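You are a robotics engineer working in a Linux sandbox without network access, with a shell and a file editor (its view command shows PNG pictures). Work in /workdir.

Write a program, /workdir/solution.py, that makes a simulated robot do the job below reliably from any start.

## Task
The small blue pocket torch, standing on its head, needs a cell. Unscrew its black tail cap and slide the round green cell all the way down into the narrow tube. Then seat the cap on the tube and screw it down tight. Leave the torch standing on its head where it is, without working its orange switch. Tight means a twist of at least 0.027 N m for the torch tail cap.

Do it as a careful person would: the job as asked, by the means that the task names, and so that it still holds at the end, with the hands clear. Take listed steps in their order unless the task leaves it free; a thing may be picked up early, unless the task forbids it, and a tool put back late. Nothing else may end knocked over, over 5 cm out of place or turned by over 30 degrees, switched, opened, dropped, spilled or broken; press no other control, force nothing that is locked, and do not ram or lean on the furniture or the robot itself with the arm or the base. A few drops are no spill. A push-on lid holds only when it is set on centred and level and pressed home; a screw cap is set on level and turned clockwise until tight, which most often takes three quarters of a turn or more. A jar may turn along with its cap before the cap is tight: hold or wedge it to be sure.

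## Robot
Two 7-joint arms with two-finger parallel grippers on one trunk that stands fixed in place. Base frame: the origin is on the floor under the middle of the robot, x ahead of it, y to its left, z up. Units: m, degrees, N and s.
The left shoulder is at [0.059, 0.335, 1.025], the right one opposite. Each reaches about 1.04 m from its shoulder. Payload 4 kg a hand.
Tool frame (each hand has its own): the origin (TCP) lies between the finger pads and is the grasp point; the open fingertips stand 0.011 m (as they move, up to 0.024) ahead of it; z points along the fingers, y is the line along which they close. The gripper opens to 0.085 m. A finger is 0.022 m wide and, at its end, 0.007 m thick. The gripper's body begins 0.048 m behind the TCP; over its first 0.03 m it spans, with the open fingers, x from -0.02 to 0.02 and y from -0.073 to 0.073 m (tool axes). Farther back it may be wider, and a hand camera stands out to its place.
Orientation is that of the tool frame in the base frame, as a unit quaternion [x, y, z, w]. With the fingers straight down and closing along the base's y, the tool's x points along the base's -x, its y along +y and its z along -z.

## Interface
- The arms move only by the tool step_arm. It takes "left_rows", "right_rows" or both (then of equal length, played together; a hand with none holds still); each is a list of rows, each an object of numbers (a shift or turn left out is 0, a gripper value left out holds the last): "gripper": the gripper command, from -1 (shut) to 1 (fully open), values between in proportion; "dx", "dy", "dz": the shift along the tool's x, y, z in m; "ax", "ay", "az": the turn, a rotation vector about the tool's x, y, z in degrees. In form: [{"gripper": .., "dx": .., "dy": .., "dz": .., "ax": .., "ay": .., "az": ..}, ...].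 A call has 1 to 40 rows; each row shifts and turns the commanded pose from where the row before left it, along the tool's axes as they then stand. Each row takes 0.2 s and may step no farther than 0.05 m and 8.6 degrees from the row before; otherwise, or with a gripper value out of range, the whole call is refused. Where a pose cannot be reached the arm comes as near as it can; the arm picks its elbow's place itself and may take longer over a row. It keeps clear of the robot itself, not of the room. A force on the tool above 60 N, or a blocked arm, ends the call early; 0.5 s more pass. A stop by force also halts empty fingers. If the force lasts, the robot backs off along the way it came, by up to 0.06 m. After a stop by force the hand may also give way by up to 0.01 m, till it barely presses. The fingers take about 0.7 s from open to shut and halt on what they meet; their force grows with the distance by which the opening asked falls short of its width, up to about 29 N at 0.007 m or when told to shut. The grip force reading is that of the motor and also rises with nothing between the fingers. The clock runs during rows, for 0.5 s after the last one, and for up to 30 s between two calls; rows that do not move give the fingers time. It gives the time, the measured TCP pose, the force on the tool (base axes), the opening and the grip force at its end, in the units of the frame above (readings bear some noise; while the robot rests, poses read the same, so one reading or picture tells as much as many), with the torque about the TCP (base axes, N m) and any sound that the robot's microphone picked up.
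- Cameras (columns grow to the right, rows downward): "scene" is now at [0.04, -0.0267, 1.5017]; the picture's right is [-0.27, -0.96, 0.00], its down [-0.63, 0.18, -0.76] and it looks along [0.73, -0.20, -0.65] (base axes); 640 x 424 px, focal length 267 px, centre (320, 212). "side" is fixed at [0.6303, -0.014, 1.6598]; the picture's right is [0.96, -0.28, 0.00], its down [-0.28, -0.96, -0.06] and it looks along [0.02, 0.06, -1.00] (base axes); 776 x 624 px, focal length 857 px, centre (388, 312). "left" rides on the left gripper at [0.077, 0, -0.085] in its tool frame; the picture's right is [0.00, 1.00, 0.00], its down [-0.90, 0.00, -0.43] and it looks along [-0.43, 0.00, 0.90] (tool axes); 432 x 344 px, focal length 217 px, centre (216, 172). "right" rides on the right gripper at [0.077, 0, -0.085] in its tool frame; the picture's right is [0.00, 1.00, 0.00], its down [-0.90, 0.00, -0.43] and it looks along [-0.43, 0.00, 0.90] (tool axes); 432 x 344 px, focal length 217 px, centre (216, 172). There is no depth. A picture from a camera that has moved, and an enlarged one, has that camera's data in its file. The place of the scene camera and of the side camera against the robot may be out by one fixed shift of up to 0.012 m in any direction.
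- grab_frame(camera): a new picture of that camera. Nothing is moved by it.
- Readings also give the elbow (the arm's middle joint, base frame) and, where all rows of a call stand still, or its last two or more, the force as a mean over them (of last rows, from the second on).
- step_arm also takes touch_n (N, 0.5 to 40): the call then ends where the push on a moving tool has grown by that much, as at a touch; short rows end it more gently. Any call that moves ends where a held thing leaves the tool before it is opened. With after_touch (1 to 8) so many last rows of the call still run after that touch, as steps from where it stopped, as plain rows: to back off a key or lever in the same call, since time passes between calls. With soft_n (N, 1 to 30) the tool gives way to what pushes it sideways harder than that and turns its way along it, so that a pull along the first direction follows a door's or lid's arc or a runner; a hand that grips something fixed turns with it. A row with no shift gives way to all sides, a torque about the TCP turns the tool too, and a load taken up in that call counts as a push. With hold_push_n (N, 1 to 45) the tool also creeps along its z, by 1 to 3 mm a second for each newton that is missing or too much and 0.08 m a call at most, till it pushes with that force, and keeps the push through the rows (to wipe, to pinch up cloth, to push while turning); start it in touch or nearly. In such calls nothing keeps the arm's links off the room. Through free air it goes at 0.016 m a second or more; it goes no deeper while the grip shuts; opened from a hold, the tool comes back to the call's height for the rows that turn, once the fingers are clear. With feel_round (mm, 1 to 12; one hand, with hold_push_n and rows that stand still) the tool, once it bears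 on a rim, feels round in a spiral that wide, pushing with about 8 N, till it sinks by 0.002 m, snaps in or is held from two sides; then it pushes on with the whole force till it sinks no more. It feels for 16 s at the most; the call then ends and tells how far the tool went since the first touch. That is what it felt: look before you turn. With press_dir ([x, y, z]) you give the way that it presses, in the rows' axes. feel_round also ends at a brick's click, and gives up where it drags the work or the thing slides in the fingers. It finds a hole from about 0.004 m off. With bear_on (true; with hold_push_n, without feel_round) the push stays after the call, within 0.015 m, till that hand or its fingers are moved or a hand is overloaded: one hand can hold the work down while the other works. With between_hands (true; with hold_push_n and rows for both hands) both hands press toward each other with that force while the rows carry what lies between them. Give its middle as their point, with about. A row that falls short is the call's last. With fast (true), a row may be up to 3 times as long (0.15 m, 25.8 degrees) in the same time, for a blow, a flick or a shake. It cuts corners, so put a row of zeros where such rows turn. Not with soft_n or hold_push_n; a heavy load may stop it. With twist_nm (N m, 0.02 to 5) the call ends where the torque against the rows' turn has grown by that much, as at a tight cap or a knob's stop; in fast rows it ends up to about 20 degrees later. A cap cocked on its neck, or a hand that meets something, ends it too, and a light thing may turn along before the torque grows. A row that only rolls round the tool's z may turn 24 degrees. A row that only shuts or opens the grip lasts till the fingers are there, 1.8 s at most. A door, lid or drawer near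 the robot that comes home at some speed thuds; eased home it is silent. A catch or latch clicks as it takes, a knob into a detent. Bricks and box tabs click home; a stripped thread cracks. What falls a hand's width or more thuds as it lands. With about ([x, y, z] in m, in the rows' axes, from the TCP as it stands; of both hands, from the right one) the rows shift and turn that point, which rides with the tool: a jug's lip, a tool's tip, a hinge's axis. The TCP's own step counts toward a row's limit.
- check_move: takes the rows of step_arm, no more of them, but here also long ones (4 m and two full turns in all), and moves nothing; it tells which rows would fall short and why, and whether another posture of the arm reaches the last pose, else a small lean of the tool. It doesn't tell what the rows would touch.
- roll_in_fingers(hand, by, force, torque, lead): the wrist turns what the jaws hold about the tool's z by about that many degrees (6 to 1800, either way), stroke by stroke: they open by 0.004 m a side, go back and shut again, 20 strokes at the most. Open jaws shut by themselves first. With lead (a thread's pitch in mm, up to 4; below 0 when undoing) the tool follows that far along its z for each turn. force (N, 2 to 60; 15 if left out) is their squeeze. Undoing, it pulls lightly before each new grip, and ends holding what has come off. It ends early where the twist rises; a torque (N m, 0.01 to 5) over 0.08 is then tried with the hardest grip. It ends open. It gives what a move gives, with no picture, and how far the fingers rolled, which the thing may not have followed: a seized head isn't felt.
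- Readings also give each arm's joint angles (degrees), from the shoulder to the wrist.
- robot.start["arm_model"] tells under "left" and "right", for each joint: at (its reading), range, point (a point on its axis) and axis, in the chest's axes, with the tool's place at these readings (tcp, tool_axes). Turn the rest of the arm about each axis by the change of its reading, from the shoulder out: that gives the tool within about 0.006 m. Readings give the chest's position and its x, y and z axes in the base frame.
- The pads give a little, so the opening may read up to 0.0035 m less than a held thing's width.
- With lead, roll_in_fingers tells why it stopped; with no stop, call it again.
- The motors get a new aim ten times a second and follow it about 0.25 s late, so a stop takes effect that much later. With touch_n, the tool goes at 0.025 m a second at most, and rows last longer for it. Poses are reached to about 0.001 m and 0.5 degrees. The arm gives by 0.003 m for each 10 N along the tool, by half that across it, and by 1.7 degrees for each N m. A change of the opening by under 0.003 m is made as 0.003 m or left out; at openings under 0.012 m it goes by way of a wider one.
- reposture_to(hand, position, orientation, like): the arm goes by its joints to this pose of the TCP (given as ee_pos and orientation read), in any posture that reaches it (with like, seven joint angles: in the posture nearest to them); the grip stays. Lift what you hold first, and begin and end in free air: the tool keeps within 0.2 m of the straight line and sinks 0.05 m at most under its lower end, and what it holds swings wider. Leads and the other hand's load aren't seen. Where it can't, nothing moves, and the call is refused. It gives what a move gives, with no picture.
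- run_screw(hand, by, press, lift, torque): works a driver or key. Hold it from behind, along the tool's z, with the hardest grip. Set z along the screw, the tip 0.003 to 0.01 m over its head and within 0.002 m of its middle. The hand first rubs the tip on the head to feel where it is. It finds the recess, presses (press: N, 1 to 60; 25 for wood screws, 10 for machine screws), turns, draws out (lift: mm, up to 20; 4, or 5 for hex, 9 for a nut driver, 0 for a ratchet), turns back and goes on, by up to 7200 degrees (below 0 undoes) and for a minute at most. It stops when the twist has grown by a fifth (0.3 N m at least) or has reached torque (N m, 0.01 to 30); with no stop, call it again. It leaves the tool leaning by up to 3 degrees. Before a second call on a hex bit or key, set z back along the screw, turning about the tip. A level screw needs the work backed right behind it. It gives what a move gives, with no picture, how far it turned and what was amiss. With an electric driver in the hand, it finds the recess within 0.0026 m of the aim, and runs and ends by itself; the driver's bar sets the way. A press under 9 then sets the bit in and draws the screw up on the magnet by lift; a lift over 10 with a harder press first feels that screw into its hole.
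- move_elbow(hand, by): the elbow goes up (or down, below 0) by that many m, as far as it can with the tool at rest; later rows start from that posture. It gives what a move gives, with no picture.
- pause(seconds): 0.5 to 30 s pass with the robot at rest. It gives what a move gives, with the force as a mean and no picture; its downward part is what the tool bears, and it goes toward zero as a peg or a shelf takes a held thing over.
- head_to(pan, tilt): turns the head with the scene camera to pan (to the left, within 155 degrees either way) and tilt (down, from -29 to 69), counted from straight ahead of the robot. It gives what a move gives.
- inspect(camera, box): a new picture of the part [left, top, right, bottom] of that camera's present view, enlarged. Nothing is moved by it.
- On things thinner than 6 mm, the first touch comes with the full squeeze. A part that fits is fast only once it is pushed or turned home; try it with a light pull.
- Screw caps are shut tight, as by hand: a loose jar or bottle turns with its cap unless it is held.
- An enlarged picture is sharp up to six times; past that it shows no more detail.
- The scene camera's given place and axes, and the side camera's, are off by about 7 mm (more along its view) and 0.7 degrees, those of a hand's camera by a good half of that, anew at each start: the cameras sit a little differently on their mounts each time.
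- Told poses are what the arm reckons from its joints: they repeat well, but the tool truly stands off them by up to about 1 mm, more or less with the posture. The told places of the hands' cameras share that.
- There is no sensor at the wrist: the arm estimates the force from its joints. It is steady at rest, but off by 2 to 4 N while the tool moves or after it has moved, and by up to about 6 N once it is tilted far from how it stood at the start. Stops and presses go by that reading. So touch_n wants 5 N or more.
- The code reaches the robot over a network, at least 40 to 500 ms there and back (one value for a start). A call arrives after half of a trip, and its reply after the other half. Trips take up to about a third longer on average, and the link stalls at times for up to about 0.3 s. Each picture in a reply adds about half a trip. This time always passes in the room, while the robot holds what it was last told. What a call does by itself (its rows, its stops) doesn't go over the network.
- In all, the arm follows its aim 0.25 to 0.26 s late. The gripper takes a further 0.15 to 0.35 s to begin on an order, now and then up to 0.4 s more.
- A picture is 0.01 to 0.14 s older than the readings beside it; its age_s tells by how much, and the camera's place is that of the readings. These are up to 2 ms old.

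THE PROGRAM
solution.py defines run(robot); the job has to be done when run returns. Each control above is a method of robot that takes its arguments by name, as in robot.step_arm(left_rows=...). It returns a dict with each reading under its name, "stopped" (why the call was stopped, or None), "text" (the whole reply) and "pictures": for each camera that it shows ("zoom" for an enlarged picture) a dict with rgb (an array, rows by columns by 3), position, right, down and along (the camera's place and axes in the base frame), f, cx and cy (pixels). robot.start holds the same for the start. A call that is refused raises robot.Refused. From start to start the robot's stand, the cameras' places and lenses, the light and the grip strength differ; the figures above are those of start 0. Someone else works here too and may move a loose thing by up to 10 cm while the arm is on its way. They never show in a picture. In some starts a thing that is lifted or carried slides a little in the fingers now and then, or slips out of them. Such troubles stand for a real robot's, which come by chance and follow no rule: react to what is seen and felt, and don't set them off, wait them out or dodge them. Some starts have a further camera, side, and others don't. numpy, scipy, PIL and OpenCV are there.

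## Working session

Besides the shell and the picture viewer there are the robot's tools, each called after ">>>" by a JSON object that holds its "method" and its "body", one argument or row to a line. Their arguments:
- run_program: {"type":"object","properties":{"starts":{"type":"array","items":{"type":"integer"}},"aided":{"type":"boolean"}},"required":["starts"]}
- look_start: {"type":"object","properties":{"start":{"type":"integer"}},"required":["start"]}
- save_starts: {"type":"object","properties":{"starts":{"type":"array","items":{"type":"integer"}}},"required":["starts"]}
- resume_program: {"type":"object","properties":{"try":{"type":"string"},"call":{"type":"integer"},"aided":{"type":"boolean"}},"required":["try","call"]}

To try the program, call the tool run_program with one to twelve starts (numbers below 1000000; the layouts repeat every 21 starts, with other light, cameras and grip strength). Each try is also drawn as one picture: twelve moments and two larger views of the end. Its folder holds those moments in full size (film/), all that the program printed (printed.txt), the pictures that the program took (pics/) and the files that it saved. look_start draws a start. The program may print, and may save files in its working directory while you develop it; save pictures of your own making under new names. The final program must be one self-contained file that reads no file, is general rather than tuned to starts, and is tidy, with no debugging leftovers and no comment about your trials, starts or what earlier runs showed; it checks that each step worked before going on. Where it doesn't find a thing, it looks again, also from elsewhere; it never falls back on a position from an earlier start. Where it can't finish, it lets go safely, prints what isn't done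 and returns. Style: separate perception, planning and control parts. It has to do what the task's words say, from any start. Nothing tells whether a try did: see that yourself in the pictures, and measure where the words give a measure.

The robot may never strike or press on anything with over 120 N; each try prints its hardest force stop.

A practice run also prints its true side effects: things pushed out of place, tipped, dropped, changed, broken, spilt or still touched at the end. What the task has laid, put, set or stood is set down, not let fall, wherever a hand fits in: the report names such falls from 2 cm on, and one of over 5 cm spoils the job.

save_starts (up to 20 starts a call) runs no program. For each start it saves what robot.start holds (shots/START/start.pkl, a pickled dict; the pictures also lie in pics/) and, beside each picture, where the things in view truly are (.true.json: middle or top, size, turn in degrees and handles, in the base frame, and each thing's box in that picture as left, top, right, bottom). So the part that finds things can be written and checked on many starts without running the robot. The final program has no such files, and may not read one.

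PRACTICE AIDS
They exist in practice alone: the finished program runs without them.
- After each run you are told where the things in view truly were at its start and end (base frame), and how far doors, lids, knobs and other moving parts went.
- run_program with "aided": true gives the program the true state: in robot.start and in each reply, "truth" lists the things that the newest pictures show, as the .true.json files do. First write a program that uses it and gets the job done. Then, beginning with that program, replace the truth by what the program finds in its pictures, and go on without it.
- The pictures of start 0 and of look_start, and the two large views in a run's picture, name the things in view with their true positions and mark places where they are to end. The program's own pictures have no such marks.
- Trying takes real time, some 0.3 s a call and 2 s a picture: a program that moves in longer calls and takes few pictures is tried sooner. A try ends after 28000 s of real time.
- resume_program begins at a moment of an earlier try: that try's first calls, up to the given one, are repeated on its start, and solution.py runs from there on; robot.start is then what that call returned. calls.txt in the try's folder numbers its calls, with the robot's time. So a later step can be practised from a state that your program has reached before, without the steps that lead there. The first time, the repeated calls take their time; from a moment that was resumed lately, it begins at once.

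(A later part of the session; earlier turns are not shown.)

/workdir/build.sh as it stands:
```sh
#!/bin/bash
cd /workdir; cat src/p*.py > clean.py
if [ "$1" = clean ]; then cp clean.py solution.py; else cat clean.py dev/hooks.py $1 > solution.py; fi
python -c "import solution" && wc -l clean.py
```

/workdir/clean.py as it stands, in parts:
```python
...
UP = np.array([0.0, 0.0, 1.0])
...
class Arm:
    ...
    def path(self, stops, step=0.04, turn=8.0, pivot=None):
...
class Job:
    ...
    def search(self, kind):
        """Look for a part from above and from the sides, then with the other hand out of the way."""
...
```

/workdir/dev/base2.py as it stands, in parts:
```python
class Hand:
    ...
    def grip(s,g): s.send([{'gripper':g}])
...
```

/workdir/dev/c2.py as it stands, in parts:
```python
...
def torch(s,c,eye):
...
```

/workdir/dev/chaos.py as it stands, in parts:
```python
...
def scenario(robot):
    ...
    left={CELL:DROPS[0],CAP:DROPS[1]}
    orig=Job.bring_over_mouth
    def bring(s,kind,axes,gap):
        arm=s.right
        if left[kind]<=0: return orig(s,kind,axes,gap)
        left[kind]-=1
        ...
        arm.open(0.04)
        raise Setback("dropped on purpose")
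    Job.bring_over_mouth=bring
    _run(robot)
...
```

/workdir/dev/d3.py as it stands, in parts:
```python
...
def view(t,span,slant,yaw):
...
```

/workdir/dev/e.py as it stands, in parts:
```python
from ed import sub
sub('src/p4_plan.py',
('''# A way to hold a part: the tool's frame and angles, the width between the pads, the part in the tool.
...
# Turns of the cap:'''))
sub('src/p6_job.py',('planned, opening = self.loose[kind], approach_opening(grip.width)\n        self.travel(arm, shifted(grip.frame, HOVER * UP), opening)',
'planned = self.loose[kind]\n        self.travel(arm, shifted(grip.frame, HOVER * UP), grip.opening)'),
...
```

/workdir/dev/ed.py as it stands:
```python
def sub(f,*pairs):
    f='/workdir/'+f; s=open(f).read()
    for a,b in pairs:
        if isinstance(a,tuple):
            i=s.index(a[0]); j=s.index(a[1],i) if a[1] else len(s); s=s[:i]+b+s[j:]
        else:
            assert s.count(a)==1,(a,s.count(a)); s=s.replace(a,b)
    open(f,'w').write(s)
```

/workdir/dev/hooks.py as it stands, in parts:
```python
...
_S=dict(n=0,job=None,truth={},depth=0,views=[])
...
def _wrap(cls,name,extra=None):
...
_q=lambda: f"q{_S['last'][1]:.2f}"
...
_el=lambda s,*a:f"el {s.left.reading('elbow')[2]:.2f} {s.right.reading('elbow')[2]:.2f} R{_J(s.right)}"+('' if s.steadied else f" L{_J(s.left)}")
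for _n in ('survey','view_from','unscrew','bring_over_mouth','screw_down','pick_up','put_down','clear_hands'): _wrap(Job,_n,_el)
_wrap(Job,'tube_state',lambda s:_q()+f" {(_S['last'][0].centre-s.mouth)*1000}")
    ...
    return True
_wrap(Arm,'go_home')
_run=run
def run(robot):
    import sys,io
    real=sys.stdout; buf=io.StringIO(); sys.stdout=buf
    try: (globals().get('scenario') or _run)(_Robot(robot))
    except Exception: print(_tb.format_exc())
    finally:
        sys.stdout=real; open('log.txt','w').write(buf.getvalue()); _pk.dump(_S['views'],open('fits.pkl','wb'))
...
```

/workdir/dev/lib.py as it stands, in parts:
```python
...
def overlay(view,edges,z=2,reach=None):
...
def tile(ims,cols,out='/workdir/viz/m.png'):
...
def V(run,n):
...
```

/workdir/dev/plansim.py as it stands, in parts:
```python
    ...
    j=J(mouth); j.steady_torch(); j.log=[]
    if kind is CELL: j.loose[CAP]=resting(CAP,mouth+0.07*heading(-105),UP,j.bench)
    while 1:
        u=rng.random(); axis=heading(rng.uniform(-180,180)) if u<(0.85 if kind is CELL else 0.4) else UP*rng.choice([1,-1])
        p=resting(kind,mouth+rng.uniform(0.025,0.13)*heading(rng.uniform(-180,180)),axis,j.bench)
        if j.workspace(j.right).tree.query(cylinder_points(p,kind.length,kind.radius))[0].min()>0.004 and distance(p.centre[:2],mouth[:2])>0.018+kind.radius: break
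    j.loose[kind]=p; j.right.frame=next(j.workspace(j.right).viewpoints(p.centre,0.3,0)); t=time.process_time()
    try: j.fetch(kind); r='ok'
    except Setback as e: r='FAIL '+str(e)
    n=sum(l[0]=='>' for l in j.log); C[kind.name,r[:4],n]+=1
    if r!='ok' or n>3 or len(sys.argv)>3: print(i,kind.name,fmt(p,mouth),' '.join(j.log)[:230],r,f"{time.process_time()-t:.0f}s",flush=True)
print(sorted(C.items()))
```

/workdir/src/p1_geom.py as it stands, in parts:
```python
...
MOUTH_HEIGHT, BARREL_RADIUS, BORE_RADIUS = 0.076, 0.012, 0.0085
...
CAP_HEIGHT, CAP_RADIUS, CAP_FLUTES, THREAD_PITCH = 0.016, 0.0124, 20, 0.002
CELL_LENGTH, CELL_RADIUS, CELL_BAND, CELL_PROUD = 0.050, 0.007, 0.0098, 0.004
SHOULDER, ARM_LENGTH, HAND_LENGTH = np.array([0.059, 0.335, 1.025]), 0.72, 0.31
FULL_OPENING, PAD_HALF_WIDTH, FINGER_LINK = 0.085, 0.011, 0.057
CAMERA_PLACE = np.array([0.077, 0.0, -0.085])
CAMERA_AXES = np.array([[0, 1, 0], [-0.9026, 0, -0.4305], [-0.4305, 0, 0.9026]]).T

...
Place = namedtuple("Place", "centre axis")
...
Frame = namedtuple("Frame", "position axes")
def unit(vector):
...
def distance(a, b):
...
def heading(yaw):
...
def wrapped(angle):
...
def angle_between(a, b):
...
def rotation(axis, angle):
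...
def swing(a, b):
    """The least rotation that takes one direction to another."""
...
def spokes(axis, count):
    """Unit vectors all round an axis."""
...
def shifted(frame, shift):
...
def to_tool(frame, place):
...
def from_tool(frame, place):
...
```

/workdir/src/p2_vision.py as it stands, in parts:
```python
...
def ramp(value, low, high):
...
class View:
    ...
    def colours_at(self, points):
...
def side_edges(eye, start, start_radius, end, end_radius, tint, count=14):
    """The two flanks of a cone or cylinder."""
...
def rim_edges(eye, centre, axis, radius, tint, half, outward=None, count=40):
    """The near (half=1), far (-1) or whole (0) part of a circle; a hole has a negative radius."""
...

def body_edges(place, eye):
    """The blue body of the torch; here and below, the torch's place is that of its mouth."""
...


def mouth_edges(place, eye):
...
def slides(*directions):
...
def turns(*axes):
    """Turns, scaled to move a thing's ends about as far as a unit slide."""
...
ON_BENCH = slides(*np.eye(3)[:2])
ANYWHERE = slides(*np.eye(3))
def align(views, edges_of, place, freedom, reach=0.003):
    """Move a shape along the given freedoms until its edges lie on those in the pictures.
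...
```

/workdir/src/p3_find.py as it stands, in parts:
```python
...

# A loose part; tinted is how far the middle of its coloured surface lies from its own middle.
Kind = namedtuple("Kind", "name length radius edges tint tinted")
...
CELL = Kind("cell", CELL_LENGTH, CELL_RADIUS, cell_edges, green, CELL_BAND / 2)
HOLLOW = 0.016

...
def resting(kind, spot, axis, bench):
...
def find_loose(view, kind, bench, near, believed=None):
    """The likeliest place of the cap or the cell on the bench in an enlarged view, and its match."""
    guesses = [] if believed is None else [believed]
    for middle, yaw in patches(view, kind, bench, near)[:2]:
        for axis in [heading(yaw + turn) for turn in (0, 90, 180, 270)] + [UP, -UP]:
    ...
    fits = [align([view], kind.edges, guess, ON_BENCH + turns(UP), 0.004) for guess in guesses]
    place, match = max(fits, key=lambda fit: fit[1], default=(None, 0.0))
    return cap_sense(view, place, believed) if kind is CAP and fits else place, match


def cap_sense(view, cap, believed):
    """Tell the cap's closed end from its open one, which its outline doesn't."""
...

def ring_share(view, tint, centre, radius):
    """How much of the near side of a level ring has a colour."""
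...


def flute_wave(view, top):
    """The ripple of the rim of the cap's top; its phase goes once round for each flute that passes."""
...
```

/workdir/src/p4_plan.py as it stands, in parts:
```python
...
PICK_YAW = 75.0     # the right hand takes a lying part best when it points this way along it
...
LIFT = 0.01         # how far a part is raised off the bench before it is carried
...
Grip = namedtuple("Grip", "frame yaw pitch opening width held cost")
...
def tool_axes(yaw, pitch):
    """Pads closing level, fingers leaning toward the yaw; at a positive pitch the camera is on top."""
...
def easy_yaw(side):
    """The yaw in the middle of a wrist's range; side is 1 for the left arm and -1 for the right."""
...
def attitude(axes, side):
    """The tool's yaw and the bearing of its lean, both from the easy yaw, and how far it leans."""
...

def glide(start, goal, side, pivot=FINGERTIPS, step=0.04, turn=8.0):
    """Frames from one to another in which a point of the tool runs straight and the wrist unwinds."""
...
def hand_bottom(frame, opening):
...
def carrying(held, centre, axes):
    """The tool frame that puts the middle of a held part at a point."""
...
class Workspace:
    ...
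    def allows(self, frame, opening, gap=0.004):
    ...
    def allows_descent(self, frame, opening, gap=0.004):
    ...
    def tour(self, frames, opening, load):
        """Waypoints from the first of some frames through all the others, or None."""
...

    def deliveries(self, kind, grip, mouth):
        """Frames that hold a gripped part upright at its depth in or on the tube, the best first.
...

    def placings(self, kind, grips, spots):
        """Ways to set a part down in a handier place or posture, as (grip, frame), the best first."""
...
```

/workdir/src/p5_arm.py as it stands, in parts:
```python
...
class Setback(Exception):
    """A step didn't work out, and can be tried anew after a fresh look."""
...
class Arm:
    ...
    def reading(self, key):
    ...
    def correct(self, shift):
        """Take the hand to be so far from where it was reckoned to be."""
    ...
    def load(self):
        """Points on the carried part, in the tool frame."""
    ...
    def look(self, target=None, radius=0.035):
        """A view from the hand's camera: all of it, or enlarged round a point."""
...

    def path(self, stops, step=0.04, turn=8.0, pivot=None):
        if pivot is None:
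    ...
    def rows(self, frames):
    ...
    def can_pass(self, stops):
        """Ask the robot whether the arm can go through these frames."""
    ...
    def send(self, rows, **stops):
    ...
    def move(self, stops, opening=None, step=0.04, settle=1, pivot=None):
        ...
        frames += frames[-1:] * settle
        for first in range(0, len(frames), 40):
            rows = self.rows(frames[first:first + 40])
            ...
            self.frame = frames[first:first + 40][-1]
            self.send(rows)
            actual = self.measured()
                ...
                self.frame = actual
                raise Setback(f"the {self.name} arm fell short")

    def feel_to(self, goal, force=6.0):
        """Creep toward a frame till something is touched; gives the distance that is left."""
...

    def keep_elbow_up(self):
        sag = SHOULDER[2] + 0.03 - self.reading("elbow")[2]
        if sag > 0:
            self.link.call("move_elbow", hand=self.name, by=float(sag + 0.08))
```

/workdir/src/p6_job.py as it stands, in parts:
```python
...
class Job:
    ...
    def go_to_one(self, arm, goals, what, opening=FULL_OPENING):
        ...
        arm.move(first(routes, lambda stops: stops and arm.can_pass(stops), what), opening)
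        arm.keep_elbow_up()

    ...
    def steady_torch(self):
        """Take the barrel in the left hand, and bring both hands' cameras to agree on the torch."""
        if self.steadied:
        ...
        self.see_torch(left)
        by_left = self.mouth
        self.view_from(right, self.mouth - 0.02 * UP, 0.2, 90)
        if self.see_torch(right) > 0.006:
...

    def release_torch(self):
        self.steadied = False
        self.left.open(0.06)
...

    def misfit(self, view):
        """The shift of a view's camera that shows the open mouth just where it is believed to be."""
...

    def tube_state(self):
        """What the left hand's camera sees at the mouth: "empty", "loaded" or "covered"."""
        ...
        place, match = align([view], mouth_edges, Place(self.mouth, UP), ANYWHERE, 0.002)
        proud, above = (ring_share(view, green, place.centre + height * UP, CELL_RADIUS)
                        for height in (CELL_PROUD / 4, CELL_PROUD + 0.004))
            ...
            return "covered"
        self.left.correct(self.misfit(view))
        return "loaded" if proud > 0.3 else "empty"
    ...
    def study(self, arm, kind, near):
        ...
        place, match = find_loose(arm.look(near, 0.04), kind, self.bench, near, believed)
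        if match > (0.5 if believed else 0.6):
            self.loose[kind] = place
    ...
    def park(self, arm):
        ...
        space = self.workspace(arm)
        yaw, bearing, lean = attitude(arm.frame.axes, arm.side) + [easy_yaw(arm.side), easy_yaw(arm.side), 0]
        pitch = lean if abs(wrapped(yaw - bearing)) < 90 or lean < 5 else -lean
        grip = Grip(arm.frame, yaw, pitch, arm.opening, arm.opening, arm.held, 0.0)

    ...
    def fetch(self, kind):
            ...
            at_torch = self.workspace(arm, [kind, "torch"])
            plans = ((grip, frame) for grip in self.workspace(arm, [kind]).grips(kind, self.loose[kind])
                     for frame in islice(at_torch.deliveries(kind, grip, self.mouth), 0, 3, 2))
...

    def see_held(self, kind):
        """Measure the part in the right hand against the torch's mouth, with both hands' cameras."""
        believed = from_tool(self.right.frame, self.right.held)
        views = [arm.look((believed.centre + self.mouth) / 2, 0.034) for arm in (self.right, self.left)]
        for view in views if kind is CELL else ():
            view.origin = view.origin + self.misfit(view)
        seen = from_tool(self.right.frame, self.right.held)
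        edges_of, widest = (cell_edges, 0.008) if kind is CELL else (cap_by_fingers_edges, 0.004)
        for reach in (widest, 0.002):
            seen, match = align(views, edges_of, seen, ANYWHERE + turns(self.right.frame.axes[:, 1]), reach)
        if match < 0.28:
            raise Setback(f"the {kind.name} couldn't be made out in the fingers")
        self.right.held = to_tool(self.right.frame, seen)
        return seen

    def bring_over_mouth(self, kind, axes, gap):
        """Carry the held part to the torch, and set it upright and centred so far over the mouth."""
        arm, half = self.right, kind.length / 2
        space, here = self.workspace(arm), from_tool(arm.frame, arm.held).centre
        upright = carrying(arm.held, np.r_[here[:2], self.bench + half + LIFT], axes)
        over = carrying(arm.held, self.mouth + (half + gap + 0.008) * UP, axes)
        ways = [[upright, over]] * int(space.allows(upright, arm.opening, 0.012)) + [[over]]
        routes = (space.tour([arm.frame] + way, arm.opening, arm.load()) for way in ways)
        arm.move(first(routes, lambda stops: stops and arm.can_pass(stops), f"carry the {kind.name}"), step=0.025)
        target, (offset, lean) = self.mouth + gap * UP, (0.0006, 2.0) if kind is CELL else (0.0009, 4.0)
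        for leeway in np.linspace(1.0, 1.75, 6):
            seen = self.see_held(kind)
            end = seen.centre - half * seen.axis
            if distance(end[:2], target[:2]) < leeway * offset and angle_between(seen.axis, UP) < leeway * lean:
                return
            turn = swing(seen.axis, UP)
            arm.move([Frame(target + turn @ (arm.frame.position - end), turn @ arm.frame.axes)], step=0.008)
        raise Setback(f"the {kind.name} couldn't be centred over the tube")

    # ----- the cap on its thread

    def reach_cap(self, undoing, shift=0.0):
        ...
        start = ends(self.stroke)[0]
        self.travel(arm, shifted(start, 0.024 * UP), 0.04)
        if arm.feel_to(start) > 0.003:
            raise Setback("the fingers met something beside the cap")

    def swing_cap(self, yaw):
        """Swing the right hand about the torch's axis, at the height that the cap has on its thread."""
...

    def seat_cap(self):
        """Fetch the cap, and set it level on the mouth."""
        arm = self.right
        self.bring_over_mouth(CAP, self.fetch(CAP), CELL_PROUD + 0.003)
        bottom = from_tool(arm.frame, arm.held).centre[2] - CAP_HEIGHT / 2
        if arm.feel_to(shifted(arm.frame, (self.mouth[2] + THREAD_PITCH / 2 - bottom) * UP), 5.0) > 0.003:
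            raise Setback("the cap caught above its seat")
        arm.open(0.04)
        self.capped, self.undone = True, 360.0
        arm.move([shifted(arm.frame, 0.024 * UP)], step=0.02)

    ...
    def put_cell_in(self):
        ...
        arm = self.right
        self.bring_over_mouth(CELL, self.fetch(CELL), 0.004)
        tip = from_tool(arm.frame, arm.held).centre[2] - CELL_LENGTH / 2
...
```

View /workdir/viz/m.png

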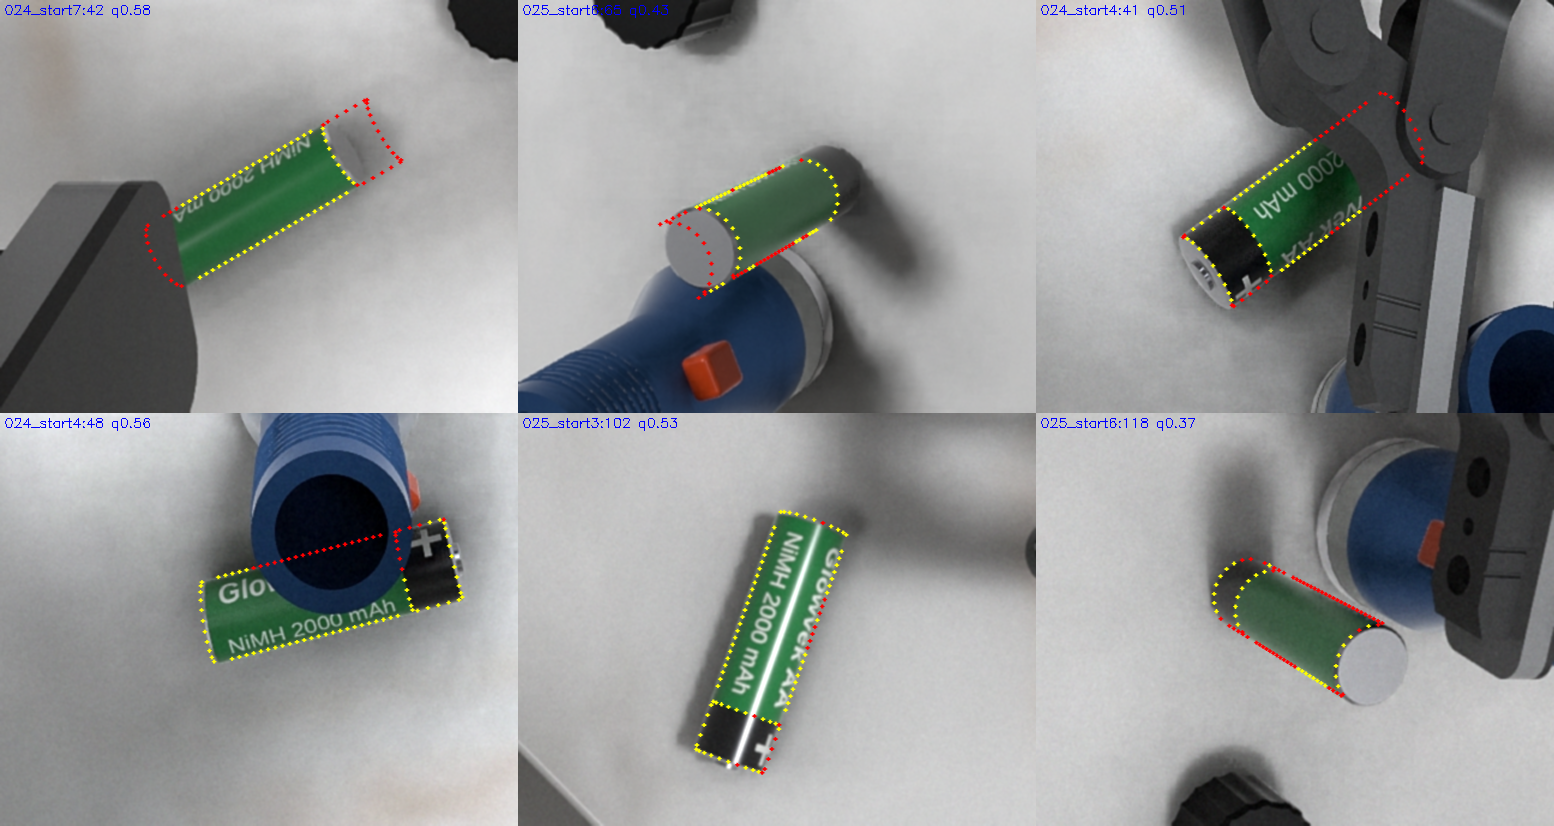

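```bash
cd /workdir/dev; python - <<'E'
from ed import sub
sub('src/p2_vision.py',
("""def body_edges(place, eye):""","""def cell_top_edges(place, eye):
    \"\"\"The end of the cell that stands out of the tube, placed by its top.\"\"\"
    flanks = side_edges(eye, place.centre - CELL_PROUD * UP, CELL_RADIUS, place.centre, CELL_RADIUS, green, 8)
    return flanks + rim_edges(eye, place.centre, UP, CELL_RADIUS, green, 1, UP)


def body_edges(place, eye):"""))
sub('src/p3_find.py',
(("# A loose part; tinted","HOLLOW ="),
'''# A loose part: its size, its outline and the match that makes sure of it, its colour, and how far
# the middle of its coloured surface lies from its own middle.
Kind = namedtuple("Kind", "name length radius edges sure tint tinted")
CAP = Kind("cap", CAP_HEIGHT, CAP_RADIUS, cap_edges, 0.6, black, 0.0)
CELL = Kind("cell", CELL_LENGTH, CELL_RADIUS, cell_edges, 0.5, green, CELL_BAND / 2)
'''),
("""    place, match = max(fits, key=lambda fit: fit[1], default=(None, 0.0))
    return cap_sense(view, place, believed) if kind is CAP and fits else place, match
""","""    if kind is CELL:
        fits = [(place, match * (0.6 + 0.4 * shows_band(view, place))) for place, match in fits]
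    place, match = max(fits, key=lambda fit: fit[1], default=(None, 0.0))
    return cap_sense(view, place, believed) if kind is CAP and fits else place, match


def find_held(views, kind, believed, tool):
    \"\"\"The place of a part that may have slid or swivelled between the pads, and its match.\"\"\"
    edges_of, widest = (cell_edges, 0.008) if kind is CELL else (cap_by_fingers_edges, 0.004)
    pads, hinge, fits = tool.position + tool.axes @ PAD_MIDDLE, tool.axes[:, 1], []
    for angle in (None, 0, 15, -15, 30, -30):
        turn = rotation(hinge, angle or 0)
        place = Place(pads + turn @ (believed.centre - pads), turn @ believed.axis)
        for reach in (widest, 0.002):
            place, match = align(views, edges_of, place, ANYWHERE + turns(hinge) * (angle is not None), reach)
        fits.append((place, match))
    return max(fits, key=lambda fit: fit[1] - min(0.05, 0.008 * angle_between(fit[0].axis, believed.axis)))


def shows_band(view, cell):
    \"\"\"Whether the black band by the cell's plus pole is where it should be, from 0 to 1.\"\"\"
    band = Place(cell.centre - (CELL_LENGTH - CELL_BAND) / 2 * cell.axis, cell.axis)
    return ramp(ring_share(view, black, band, CELL_RADIUS), 0.1, 0.45)
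"""),
(("def ring_share","def flute_wave"),'''def ring_share(view, tint, ring, radius):
    """How much of the near side of a ring has a colour."""
    out = spokes(ring.axis, 36)
    out = out[np.argsort(out @ (ring.centre - view.origin))[:12]]
    return float(np.mean(tint(view.colours_at(ring.centre + radius * out))))


def cell_lean(view, mouth):
    """How far the top of the cell leans from the middle of the bore."""
    top = Place(mouth + (CELL_PROUD - 0.0005) * UP, UP)
    seen, match = align([view], cell_top_edges, top, ON_BENCH, 0.0025)
    lean = (seen.centre - top.centre) * (match > 0.3)
    return unit(lean) * min(np.linalg.norm(lean), BORE_RADIUS - CELL_RADIUS)


'''))
sub('src/p1_geom.py',("CAMERA_PLACE = np.array([0.077, 0.0, -0.085])\n","PAD_MIDDLE, CAMERA_PLACE = np.array([0.0, 0.0, 0.014]), np.array([0.077, 0.0, -0.085])\n"))
E
cat > ev2.py <<'E'
from lib import *
for run in sorted(os.listdir('/workdir/runs')):
    if not os.path.exists(f'/workdir/runs/{run}/fits.pkl') or int(run[:3])<int(sys.argv[1]): continue
    seen=set()
    for f in fits(run):
        if f[5]!='see_held' or len(f[0])!=2 or tuple(f[0]) in seen or sys.argv[2] not in f[2]: continue
        seen.add(tuple(f[0])); vs=[V(run,n) for n in f[0]]
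        for v,o in zip(vs,f[1]): v.origin=o
        fr,_,held=vs[1].d['arms']['right']; fr=Frame(*fr); b=from_tool(fr,Place(*held)); kind=CELL if 'cell' in f[2] else CAP
        s=f"{run} {f[0]}"
        for a in (0,22,-22):
            t=rotation(fr.axes[:,1],a); pads=fr.position+fr.axes@PAD_MIDDLE
            p,m=find_held(vs,kind,Place(pads+t@(b.centre-pads),t@b.axis),fr); h=to_tool(fr,p)
            s+=f" | q{m:.2f} {np.round((h.centre-h.axis*kind.length/2)*1000,1)} {np.degrees(np.arctan2(h.axis[0],-h.axis[2])):.1f}"
        print(s)
E
python ev2.py 22 cell
```

```text
022_start3 [18, 19] | q0.47 [18.3  0.3 55.2] -34.7 | q0.48 [18.3  0.3 55.2] -34.7 | q0.48 [18.3  0.3 55.2] -34.7
022_start3 [20, 21] | q0.49 [18.5 -0.1 55.6] -34.8 | q0.49 [18.5 -0.1 55.6] -34.8 | q0.49 [18.5 -0.1 55.6] -34.8
022_start4 [23, 24] | q0.56 [18.  -0.  55.2] -35.2 | q0.56 [18.  -0.  55.2] -35.2 | q0.56 [18.  -0.  55.2] -35.2
022_start4 [25, 26] | q0.47 [18.1 -0.2 55.2] -35.4 | q0.47 [18.  -0.2 55.2] -35.4 | q0.47 [18.  -0.2 55.2] -35.4
023_start0 [18, 19] | q0.58 [19.1 -1.3 55.4] -35.0 | q0.58 [19.1 -1.3 55.4] -34.9 | q0.58 [19.1 -1.3 55.4] -34.9
023_start0 [20, 21] | q0.51 [18.9 -1.2 55.1] -34.9 | q0.51 [18.9 -1.2 55.1] -34.9 | q0.51 [18.9 -1.2 55.1] -34.9
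023_start1 [18, 19] | q0.56 [19.1 -0.5 55.1] -35.0 | q0.56 [19.1 -0.5 55.1] -35.0 | q0.55 [19.1 -0.5 55.1] -35.0
023_start1 [20, 21] | q0.50 [19.  -0.5 55.3] -34.9 | q0.50 [19.  -0.5 55.3] -34.9 | q0.50 [19.  -0.5 55.3] -34.9
023_start2 [18, 19] | q0.56 [18.2 -0.3 56.3] -35.0 | q0.55 [18.1 -0.2 56.4] -34.7 | q0.55 [18.1 -0.2 56.4] -34.7
023_start2 [20, 21] | q0.47 [18.2 -0.6 56.8] -34.9 | q0.48 [18.1 -0.6 56.9] -34.6 | q0.47 [18.1 -0.6 56.9] -34.6
023_start2 [22, 23] | q0.47 [18.  -0.5 56.7] -34.7 | q0.47 [18.  -0.5 56.7] -34.7 | q0.47 [18.  -0.5 56.7] -34.7
023_start5 [24, 25] | q0.57 [17.6 -0.8 56.1] -35.0 | q0.57 [17.6 -0.8 56.1] -34.8 | q0.57 [17.6 -0.8 56.1] -34.8
023_start5 [26, 27] | q0.52 [17.5 -0.6 56.3] -34.9 | q0.52 [17.5 -0.6 56.3] -34.9 | q0.52 [17.5 -0.6 56.3] -34.9
025_start4 [36, 37] | q0.56 [18.9 -0.3 55.2] -35.0 | q0.56 [18.9 -0.3 55.2] -34.9 | q0.56 [18.9 -0.3 55.2] -34.9
025_start4 [38, 39] | q0.51 [18.8 -0.2 55.1] -34.4 | q0.51 [19.  -0.3 55. ] -35.0 | q0.51 [19.  -0.3 55. ] -35.0
025_start7 [27, 28] | q0.56 [18.   1.6 54.1] -35.0 | q0.56 [17.9  1.7 54.2] -34.6 | q0.56 [17.9  1.7 54.2] -34.6
025_start7 [29, 30] | q0.46 [17.5  1.9 53.6] -34.5 | q0.45 [17.5  2.  53.7] -34.4 | q0.45 [17.5  2.  53.7] -34.4
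027_start8 [29, 30] | q0.59 [19.9  0.1 55.2] -35.0 | q0.59 [20.   0.1 55.1] -35.4 | q0.59 [20.   0.1 55.1] -35.4
027_start8 [31, 32] | q0.51 [20.3  0.2 55.8] -35.5 | q0.51 [20.3  0.2 55.8] -35.3 | q0.51 [20.3  0.2 55.8] -35.3
027_start9 [23, 24] | q0.57 [21.5 -0.8 61.7] -35.0 | q0.57 [21.5 -0.8 61.7] -35.0 | q0.57 [21.5 -0.8 61.7] -35.0
027_start9 [25, 26] | q0.55 [21.4 -0.8 61.8] -35.1 | q0.54 [21.4 -0.8 61.8] -34.9 | q0.55 [21.4 -0.8 61.9] -34.9
```

```bash
cd /workdir/dev; python - <<'E'
from ed import sub
sub('src/p3_find.py',
("    guesses = [] if believed is None else [believed]\n    for middle, yaw in patches","    guesses = [] if believed is None else [resting(kind, *believed, bench)]\n    for middle, yaw in patches"))
sub('src/p4_plan.py',
("def glide(start, goal,",'''def resting_angles(axes, held, side):
    """The yaw and pitch nearest to the tool's own at which the part in it would lie or stand level."""
    yaw, bearing, lean = attitude(axes, side) + [easy_yaw(side), easy_yaw(side), 0]
    pitch = lean if abs(wrapped(yaw - bearing)) < 90 else -lean
    if abs(held.axis[1]) < 0.5:
        pitch += (np.degrees(np.arctan2(held.axis[0], -held.axis[2])) - pitch + 45) % 90 - 45
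    return yaw, pitch


def glide(start, goal,'''))
sub('src/p5_arm.py',
(("        for first in range(0, len(frames), 40):","            self.send(rows)"),
'''        for begin in range(0, len(frames), 20):
            batch = frames[begin:begin + 20]
            rows, self.frame = self.rows(batch), batch[-1]
            if opening is not None:
                rows[0]["gripper"], self.opening = 2 * opening / FULL_OPENING - 1, opening
'''),
("""                raise Setback(f"the {self.name} arm fell short")
""","""                raise Setback(f"the {self.name} arm fell short")
            self.keep_elbow_over(SHOULDER[2] - 0.06)
"""),
("""    def keep_elbow_up(self):
        sag = SHOULDER[2] + 0.03 - self.reading("elbow")[2]
""","""    def keep_elbow_over(self, height):
        sag = height - self.reading("elbow")[2]
"""),
("    def path(self, stops,",'''    def register(self, view, edges_of, place):
        """Correct the arm's reckoning and its view, so that a thing shows just where it is known to be."""
        seen, match = align([view], edges_of, place, slides(*view.axes.T[:2]), 0.004)
        if match > 0.25:
            view.origin = view.origin + place.centre - seen.centre
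            self.correct(place.centre - seen.centre)
        return view

    def path(self, stops,'''))
sub('src/p6_job.py',
("arm.keep_elbow_up()","arm.keep_elbow_over(SHOULDER[2] + 0.03)"),
('"""Take the barrel in the left hand, and bring both hands\' cameras to agree on the torch."""','"""Take the barrel in the left hand, with a closer look at each stage of the approach."""'),
(("        by_left = self.mouth\n","\n    def release_torch"),""),
(("    def misfit(self","    def tube_state"),""),
("""        proud, above = (ring_share(view, green, place.centre + height * UP, CELL_RADIUS)""","""        proud, above = (ring_share(view, green, Place(place.centre + height * UP, UP), CELL_RADIUS)"""),
("self.left.correct(self.misfit(view))","self.left.register(view, mouth_edges, Place(self.mouth, UP))"),
("if match > (0.5 if believed else 0.6):","if match > kind.sure - 0.1 * bool(believed):"),
(("        yaw, bearing, lean = attitude(arm.frame.axes","        grip = Grip(arm.frame"),"        yaw, pitch = resting_angles(arm.frame.axes, arm.held, arm.side)\n"),
(("    def see_held","    # ----- the cap on its thread"),'''    def see_held(self, kind):
        """Measure the part in the right hand against the torch's mouth, with both hands' cameras."""
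        arm, mouth = self.right, Place(self.mouth, UP)
        middle = (from_tool(arm.frame, arm.held).centre + self.mouth) / 2
        views = [hand.register(hand.look(middle, 0.034), mouth_edges, mouth) for hand in (arm, self.left)]
        seen, match = find_held(views, kind, from_tool(arm.frame, arm.held), arm.frame)
        if match < 0.28:
            raise Setback(f"the {kind.name} couldn't be made out in the fingers")
        arm.held = to_tool(arm.frame, seen)
        return seen

    def bring_to_torch(self, kind, axes, target, offset, lean):
        """Carry the held part until it is seen to be upright, with its lower end at a point."""
        arm, half = self.right, kind.length / 2
        space, here = self.workspace(arm), from_tool(arm.frame, arm.held).centre
        upright = carrying(arm.held, np.r_[here[:2], self.bench + half + LIFT], axes)
        over = carrying(arm.held, target + (half + 0.008 * (kind is CELL)) * UP, axes)
        ways = [[upright, over]] * int(space.allows(upright, arm.opening, 0.012)) + [[over]]
        routes = (space.tour([arm.frame] + way, arm.opening, arm.load()) for way in ways)
        arm.move(first(routes, lambda stops: stops and arm.can_pass(stops), f"carry the {kind.name}"), step=0.025)
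        for leeway in np.linspace(1.0, 1.75, 6):
            seen = self.see_held(kind)
            end = seen.centre - half * seen.axis
            if distance(end[:2], target[:2]) < leeway * offset and angle_between(seen.axis, UP) < leeway * lean:
                return
            axes = swing(seen.axis, UP) @ arm.frame.axes
            if not self.workspace(arm, ["torch"]).delivers(kind, arm.held, arm.opening, axes, self.mouth):
                raise Setback(f"the {kind.name} has slid too far in the fingers")
            arm.move([carrying(arm.held, target + half * UP, axes)], step=0.008)
        raise Setback(f"the {kind.name} couldn't be centred over the tube")

'''),
("""        self.travel(arm, shifted(start, 0.024 * UP), 0.04)
""","""        self.travel(arm, shifted(start, 0.024 * UP), 0.04)
        cap = Place(self.mouth + shift + CAP_HEIGHT / 2 * UP, UP)
        arm.register(arm.look(cap.centre, 0.03), cap_by_fingers_edges, cap)
        arm.move([shifted(start, 0.016 * UP)], settle=0)
"""),
(("    def seat_cap","        arm.open(0.04)"),'''    def seat_cap(self):
        """Fetch the cap, and set it level on the mouth, coming down from the side to which the cell leans."""
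        arm = self.right
        self.bring_to_torch(CAP, self.fetch(CAP), self.mouth + 0.012 * UP - 0.026 * heading(PICK_YAW), 0.003, 4.0)
        lean = cell_lean(self.left.look(self.mouth, 0.022), self.mouth)
        seat = carrying(arm.held, self.mouth + (CAP_HEIGHT + THREAD_PITCH) / 2 * UP, arm.frame.axes)
        arm.move([shifted(seat, 1.6 * lean + 0.007 * UP)], step=0.01)
        if arm.feel_to(seat, 5.0) > 0.003:
            raise Setback("the cap caught above its seat")
'''),
("self.bring_over_mouth(CELL, self.fetch(CELL), 0.004)","self.bring_to_torch(CELL, self.fetch(CELL), self.mouth + 0.004 * UP, 0.0006, 2.0)"),
("""            plans = ((grip, frame) for grip in""","""            plans = ((grip, frame) for grip in"""))
sub('src/p4_plan.py',
(("    def deliveries","    def placings"),'''    def delivers(self, kind, held, width, axes, mouth):
        """The frame with these axes that holds a part upright at its depth in or on the tube, or None."""
        lower_end = mouth + (THREAD_PITCH if kind is CAP else -0.028) * UP
        frame = carrying(held, lower_end + kind.length / 2 * UP, axes)
        fits = (angle_between(axes[:, 2], -UP) < 58 and (axes @ held.axis)[2] > 0.99
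                and hand_bottom(frame, width) > mouth[2] + 0.001 - 0.002 * (kind is CAP))
        return frame if fits and self.allows_descent(frame, width + 0.012, 0.002) else None

    def deliveries(self, kind, grip, mouth):
        """The frames in which a grip can deliver its part, the best first.

        The fingers hide the cap from the left hand's camera unless they point toward it.
        """
        bearings = (75, 90, 60) if kind is CAP else (15, 30, 0, 45, -15, 60, -30, 75, 90)
        pitches = (grip.pitch,) if kind is CAP else (grip.pitch, grip.pitch - 90)
        attitudes = (tool_axes(bearing + 180 * (pitch < 0), pitch) for pitch, bearing in product(pitches, bearings))
        return filter(None, (self.delivers(kind, grip.held, grip.width, axes, mouth) for axes in attitudes))

'''))
sub('dev/hooks.py',("'bring_over_mouth'","'bring_to_torch'"),
("_wrap(Arm,'go_home')","""_wrap(Arm,'go_home')
_wrap(Arm,'register',lambda s,*a:f"{_q()} d{(a[2].centre-_S['last'][0].centre)*1000} off{s.offset*1000}")
_cl=cell_lean
def cell_lean(v,m):
    r=_cl(v,m); print('        lean',r*1000,(_S['last'][0].centre-m)*1000,_q(),f'v{v.n}'); return r
_fh=find_held
def find_held(vs,k,b,t):
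    r=_fh(vs,k,b,t); _S['last']=r; _S['views'].append(([v.n for v in vs],[v.origin for v in vs],'cell_edges' if k is CELL else 'cap_by_fingers_edges',tuple(r[0]),r[1],'see_held')); return r"""))
sub('dev/chaos.py',("orig=Job.bring_over_mouth","orig=Job.bring_to_torch"),("def bring(s,kind,axes,gap):","def bring(s,kind,*a):"),("orig(s,kind,axes,gap)","orig(s,kind,*a)"),("Job.bring_over_mouth=bring","Job.bring_to_torch=bring"))
E
cd ..; ./build.sh; cd dev; python - <<'E'
from lib import *
ims=[]
for run in ('022_start3','022_start4','023_start0','023_start1','023_start2','023_start5','027_start8','027_start9'):
    f=[f for f in fits(run) if f[5]=='tube_state'][-1]; v=V(run,f[0][0]); m=v.d['mouth']
    s,q=align([v],mouth_edges,Place(m,UP),slides(*v.axes.T[:2]),0.004); v.origin=v.origin+m-s.centre
    p,q2=align([v],cell_top_edges,Place(m+0.0035*UP,UP),ON_BENCH,0.0025)
    t=v.d['truth']; print(run,round(q,2),round(q2,2),(p.centre-m)*1000,(np.array(t['rechargeable cell']['centre'])-t['pocket torch']['centre'])*1000)
    ims.append(overlay(v,cell_top_edges(p,v.origin)+mouth_edges(Place(m,UP),v.origin),1.5)[100:450,130:520])
tile(ims,4)
E
```

```text
1596 clean.py
022_start3 0.62 0.35 [-0.43 -0.32  3.5 ] [-1. -1. 17.]
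022_start4 0.65 0.38 [-0.64  1.    3.5 ] [ 0.  1. 17.]
023_start0 0.64 0.53 [-0.6   0.42  3.5 ] [ 0.  1. 17.]
023_start1 0.65 0.37 [-0.54  0.55  3.5 ] [-1.  0. 17.]
023_start2 0.61 0.41 [-0.03 -0.08  3.5 ] [ 0.  1. 17.]
023_start5 0.66 0.35 [-0.16  0.81  3.5 ] [ 0.  1. 17.]
027_start8 0.61 0.39 [-0.06  0.5   3.5 ] [ 0.  1. 17.]
027_start9 0.6 0.37 [-0.19  0.96  3.5 ] [ 0.  1. 17.]
```

View /workdir/viz/m.png

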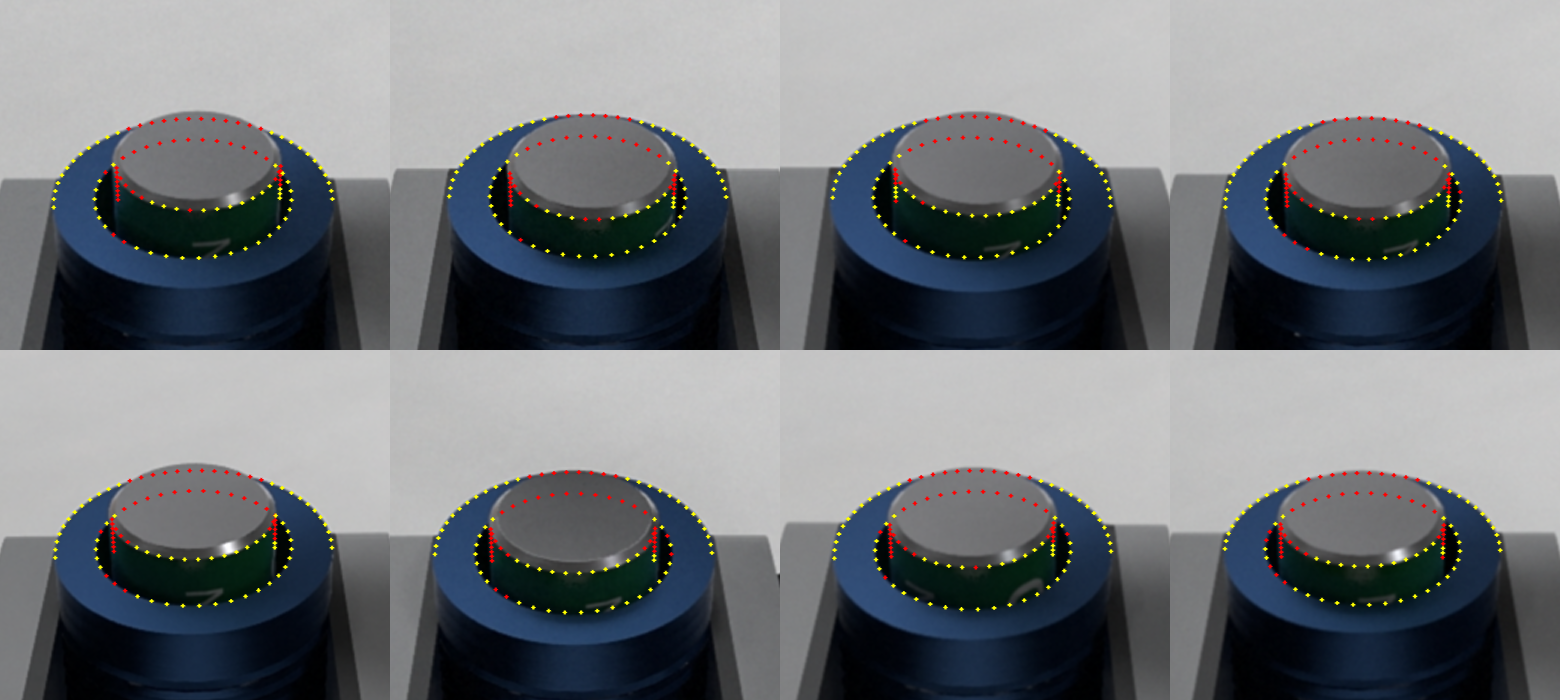

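```bash
cd /workdir/dev; python - <<'E'
from ed import sub
sub('src/p2_vision.py',
(('''    """The end of the cell that stands out''',"\n\ndef body_edges"),"    return rim_edges(eye, place.centre, place.axis, CELL_RADIUS, green, 1, place.axis, 64)\n"))
E
cd ..; ./build.sh; cat > dev/res.py <<'E'
import sys,glob,re,os
for d in sorted(glob.glob(f'/workdir/runs/{sys.argv[1]}_*'),key=lambda s:int(s.split('start')[1])):
    f=d+'/log.txt' if os.path.exists(d+'/log.txt') else d+'/printed.txt'
    print('==',os.path.basename(d))
    for l in open(f):
        if re.search(sys.argv[2],l): print(re.sub(r' +',' ',re.sub(r' cpu[0-9.]+|-> None','',l.rstrip()))[:140])
E
```

```text
1594 clean.py
```

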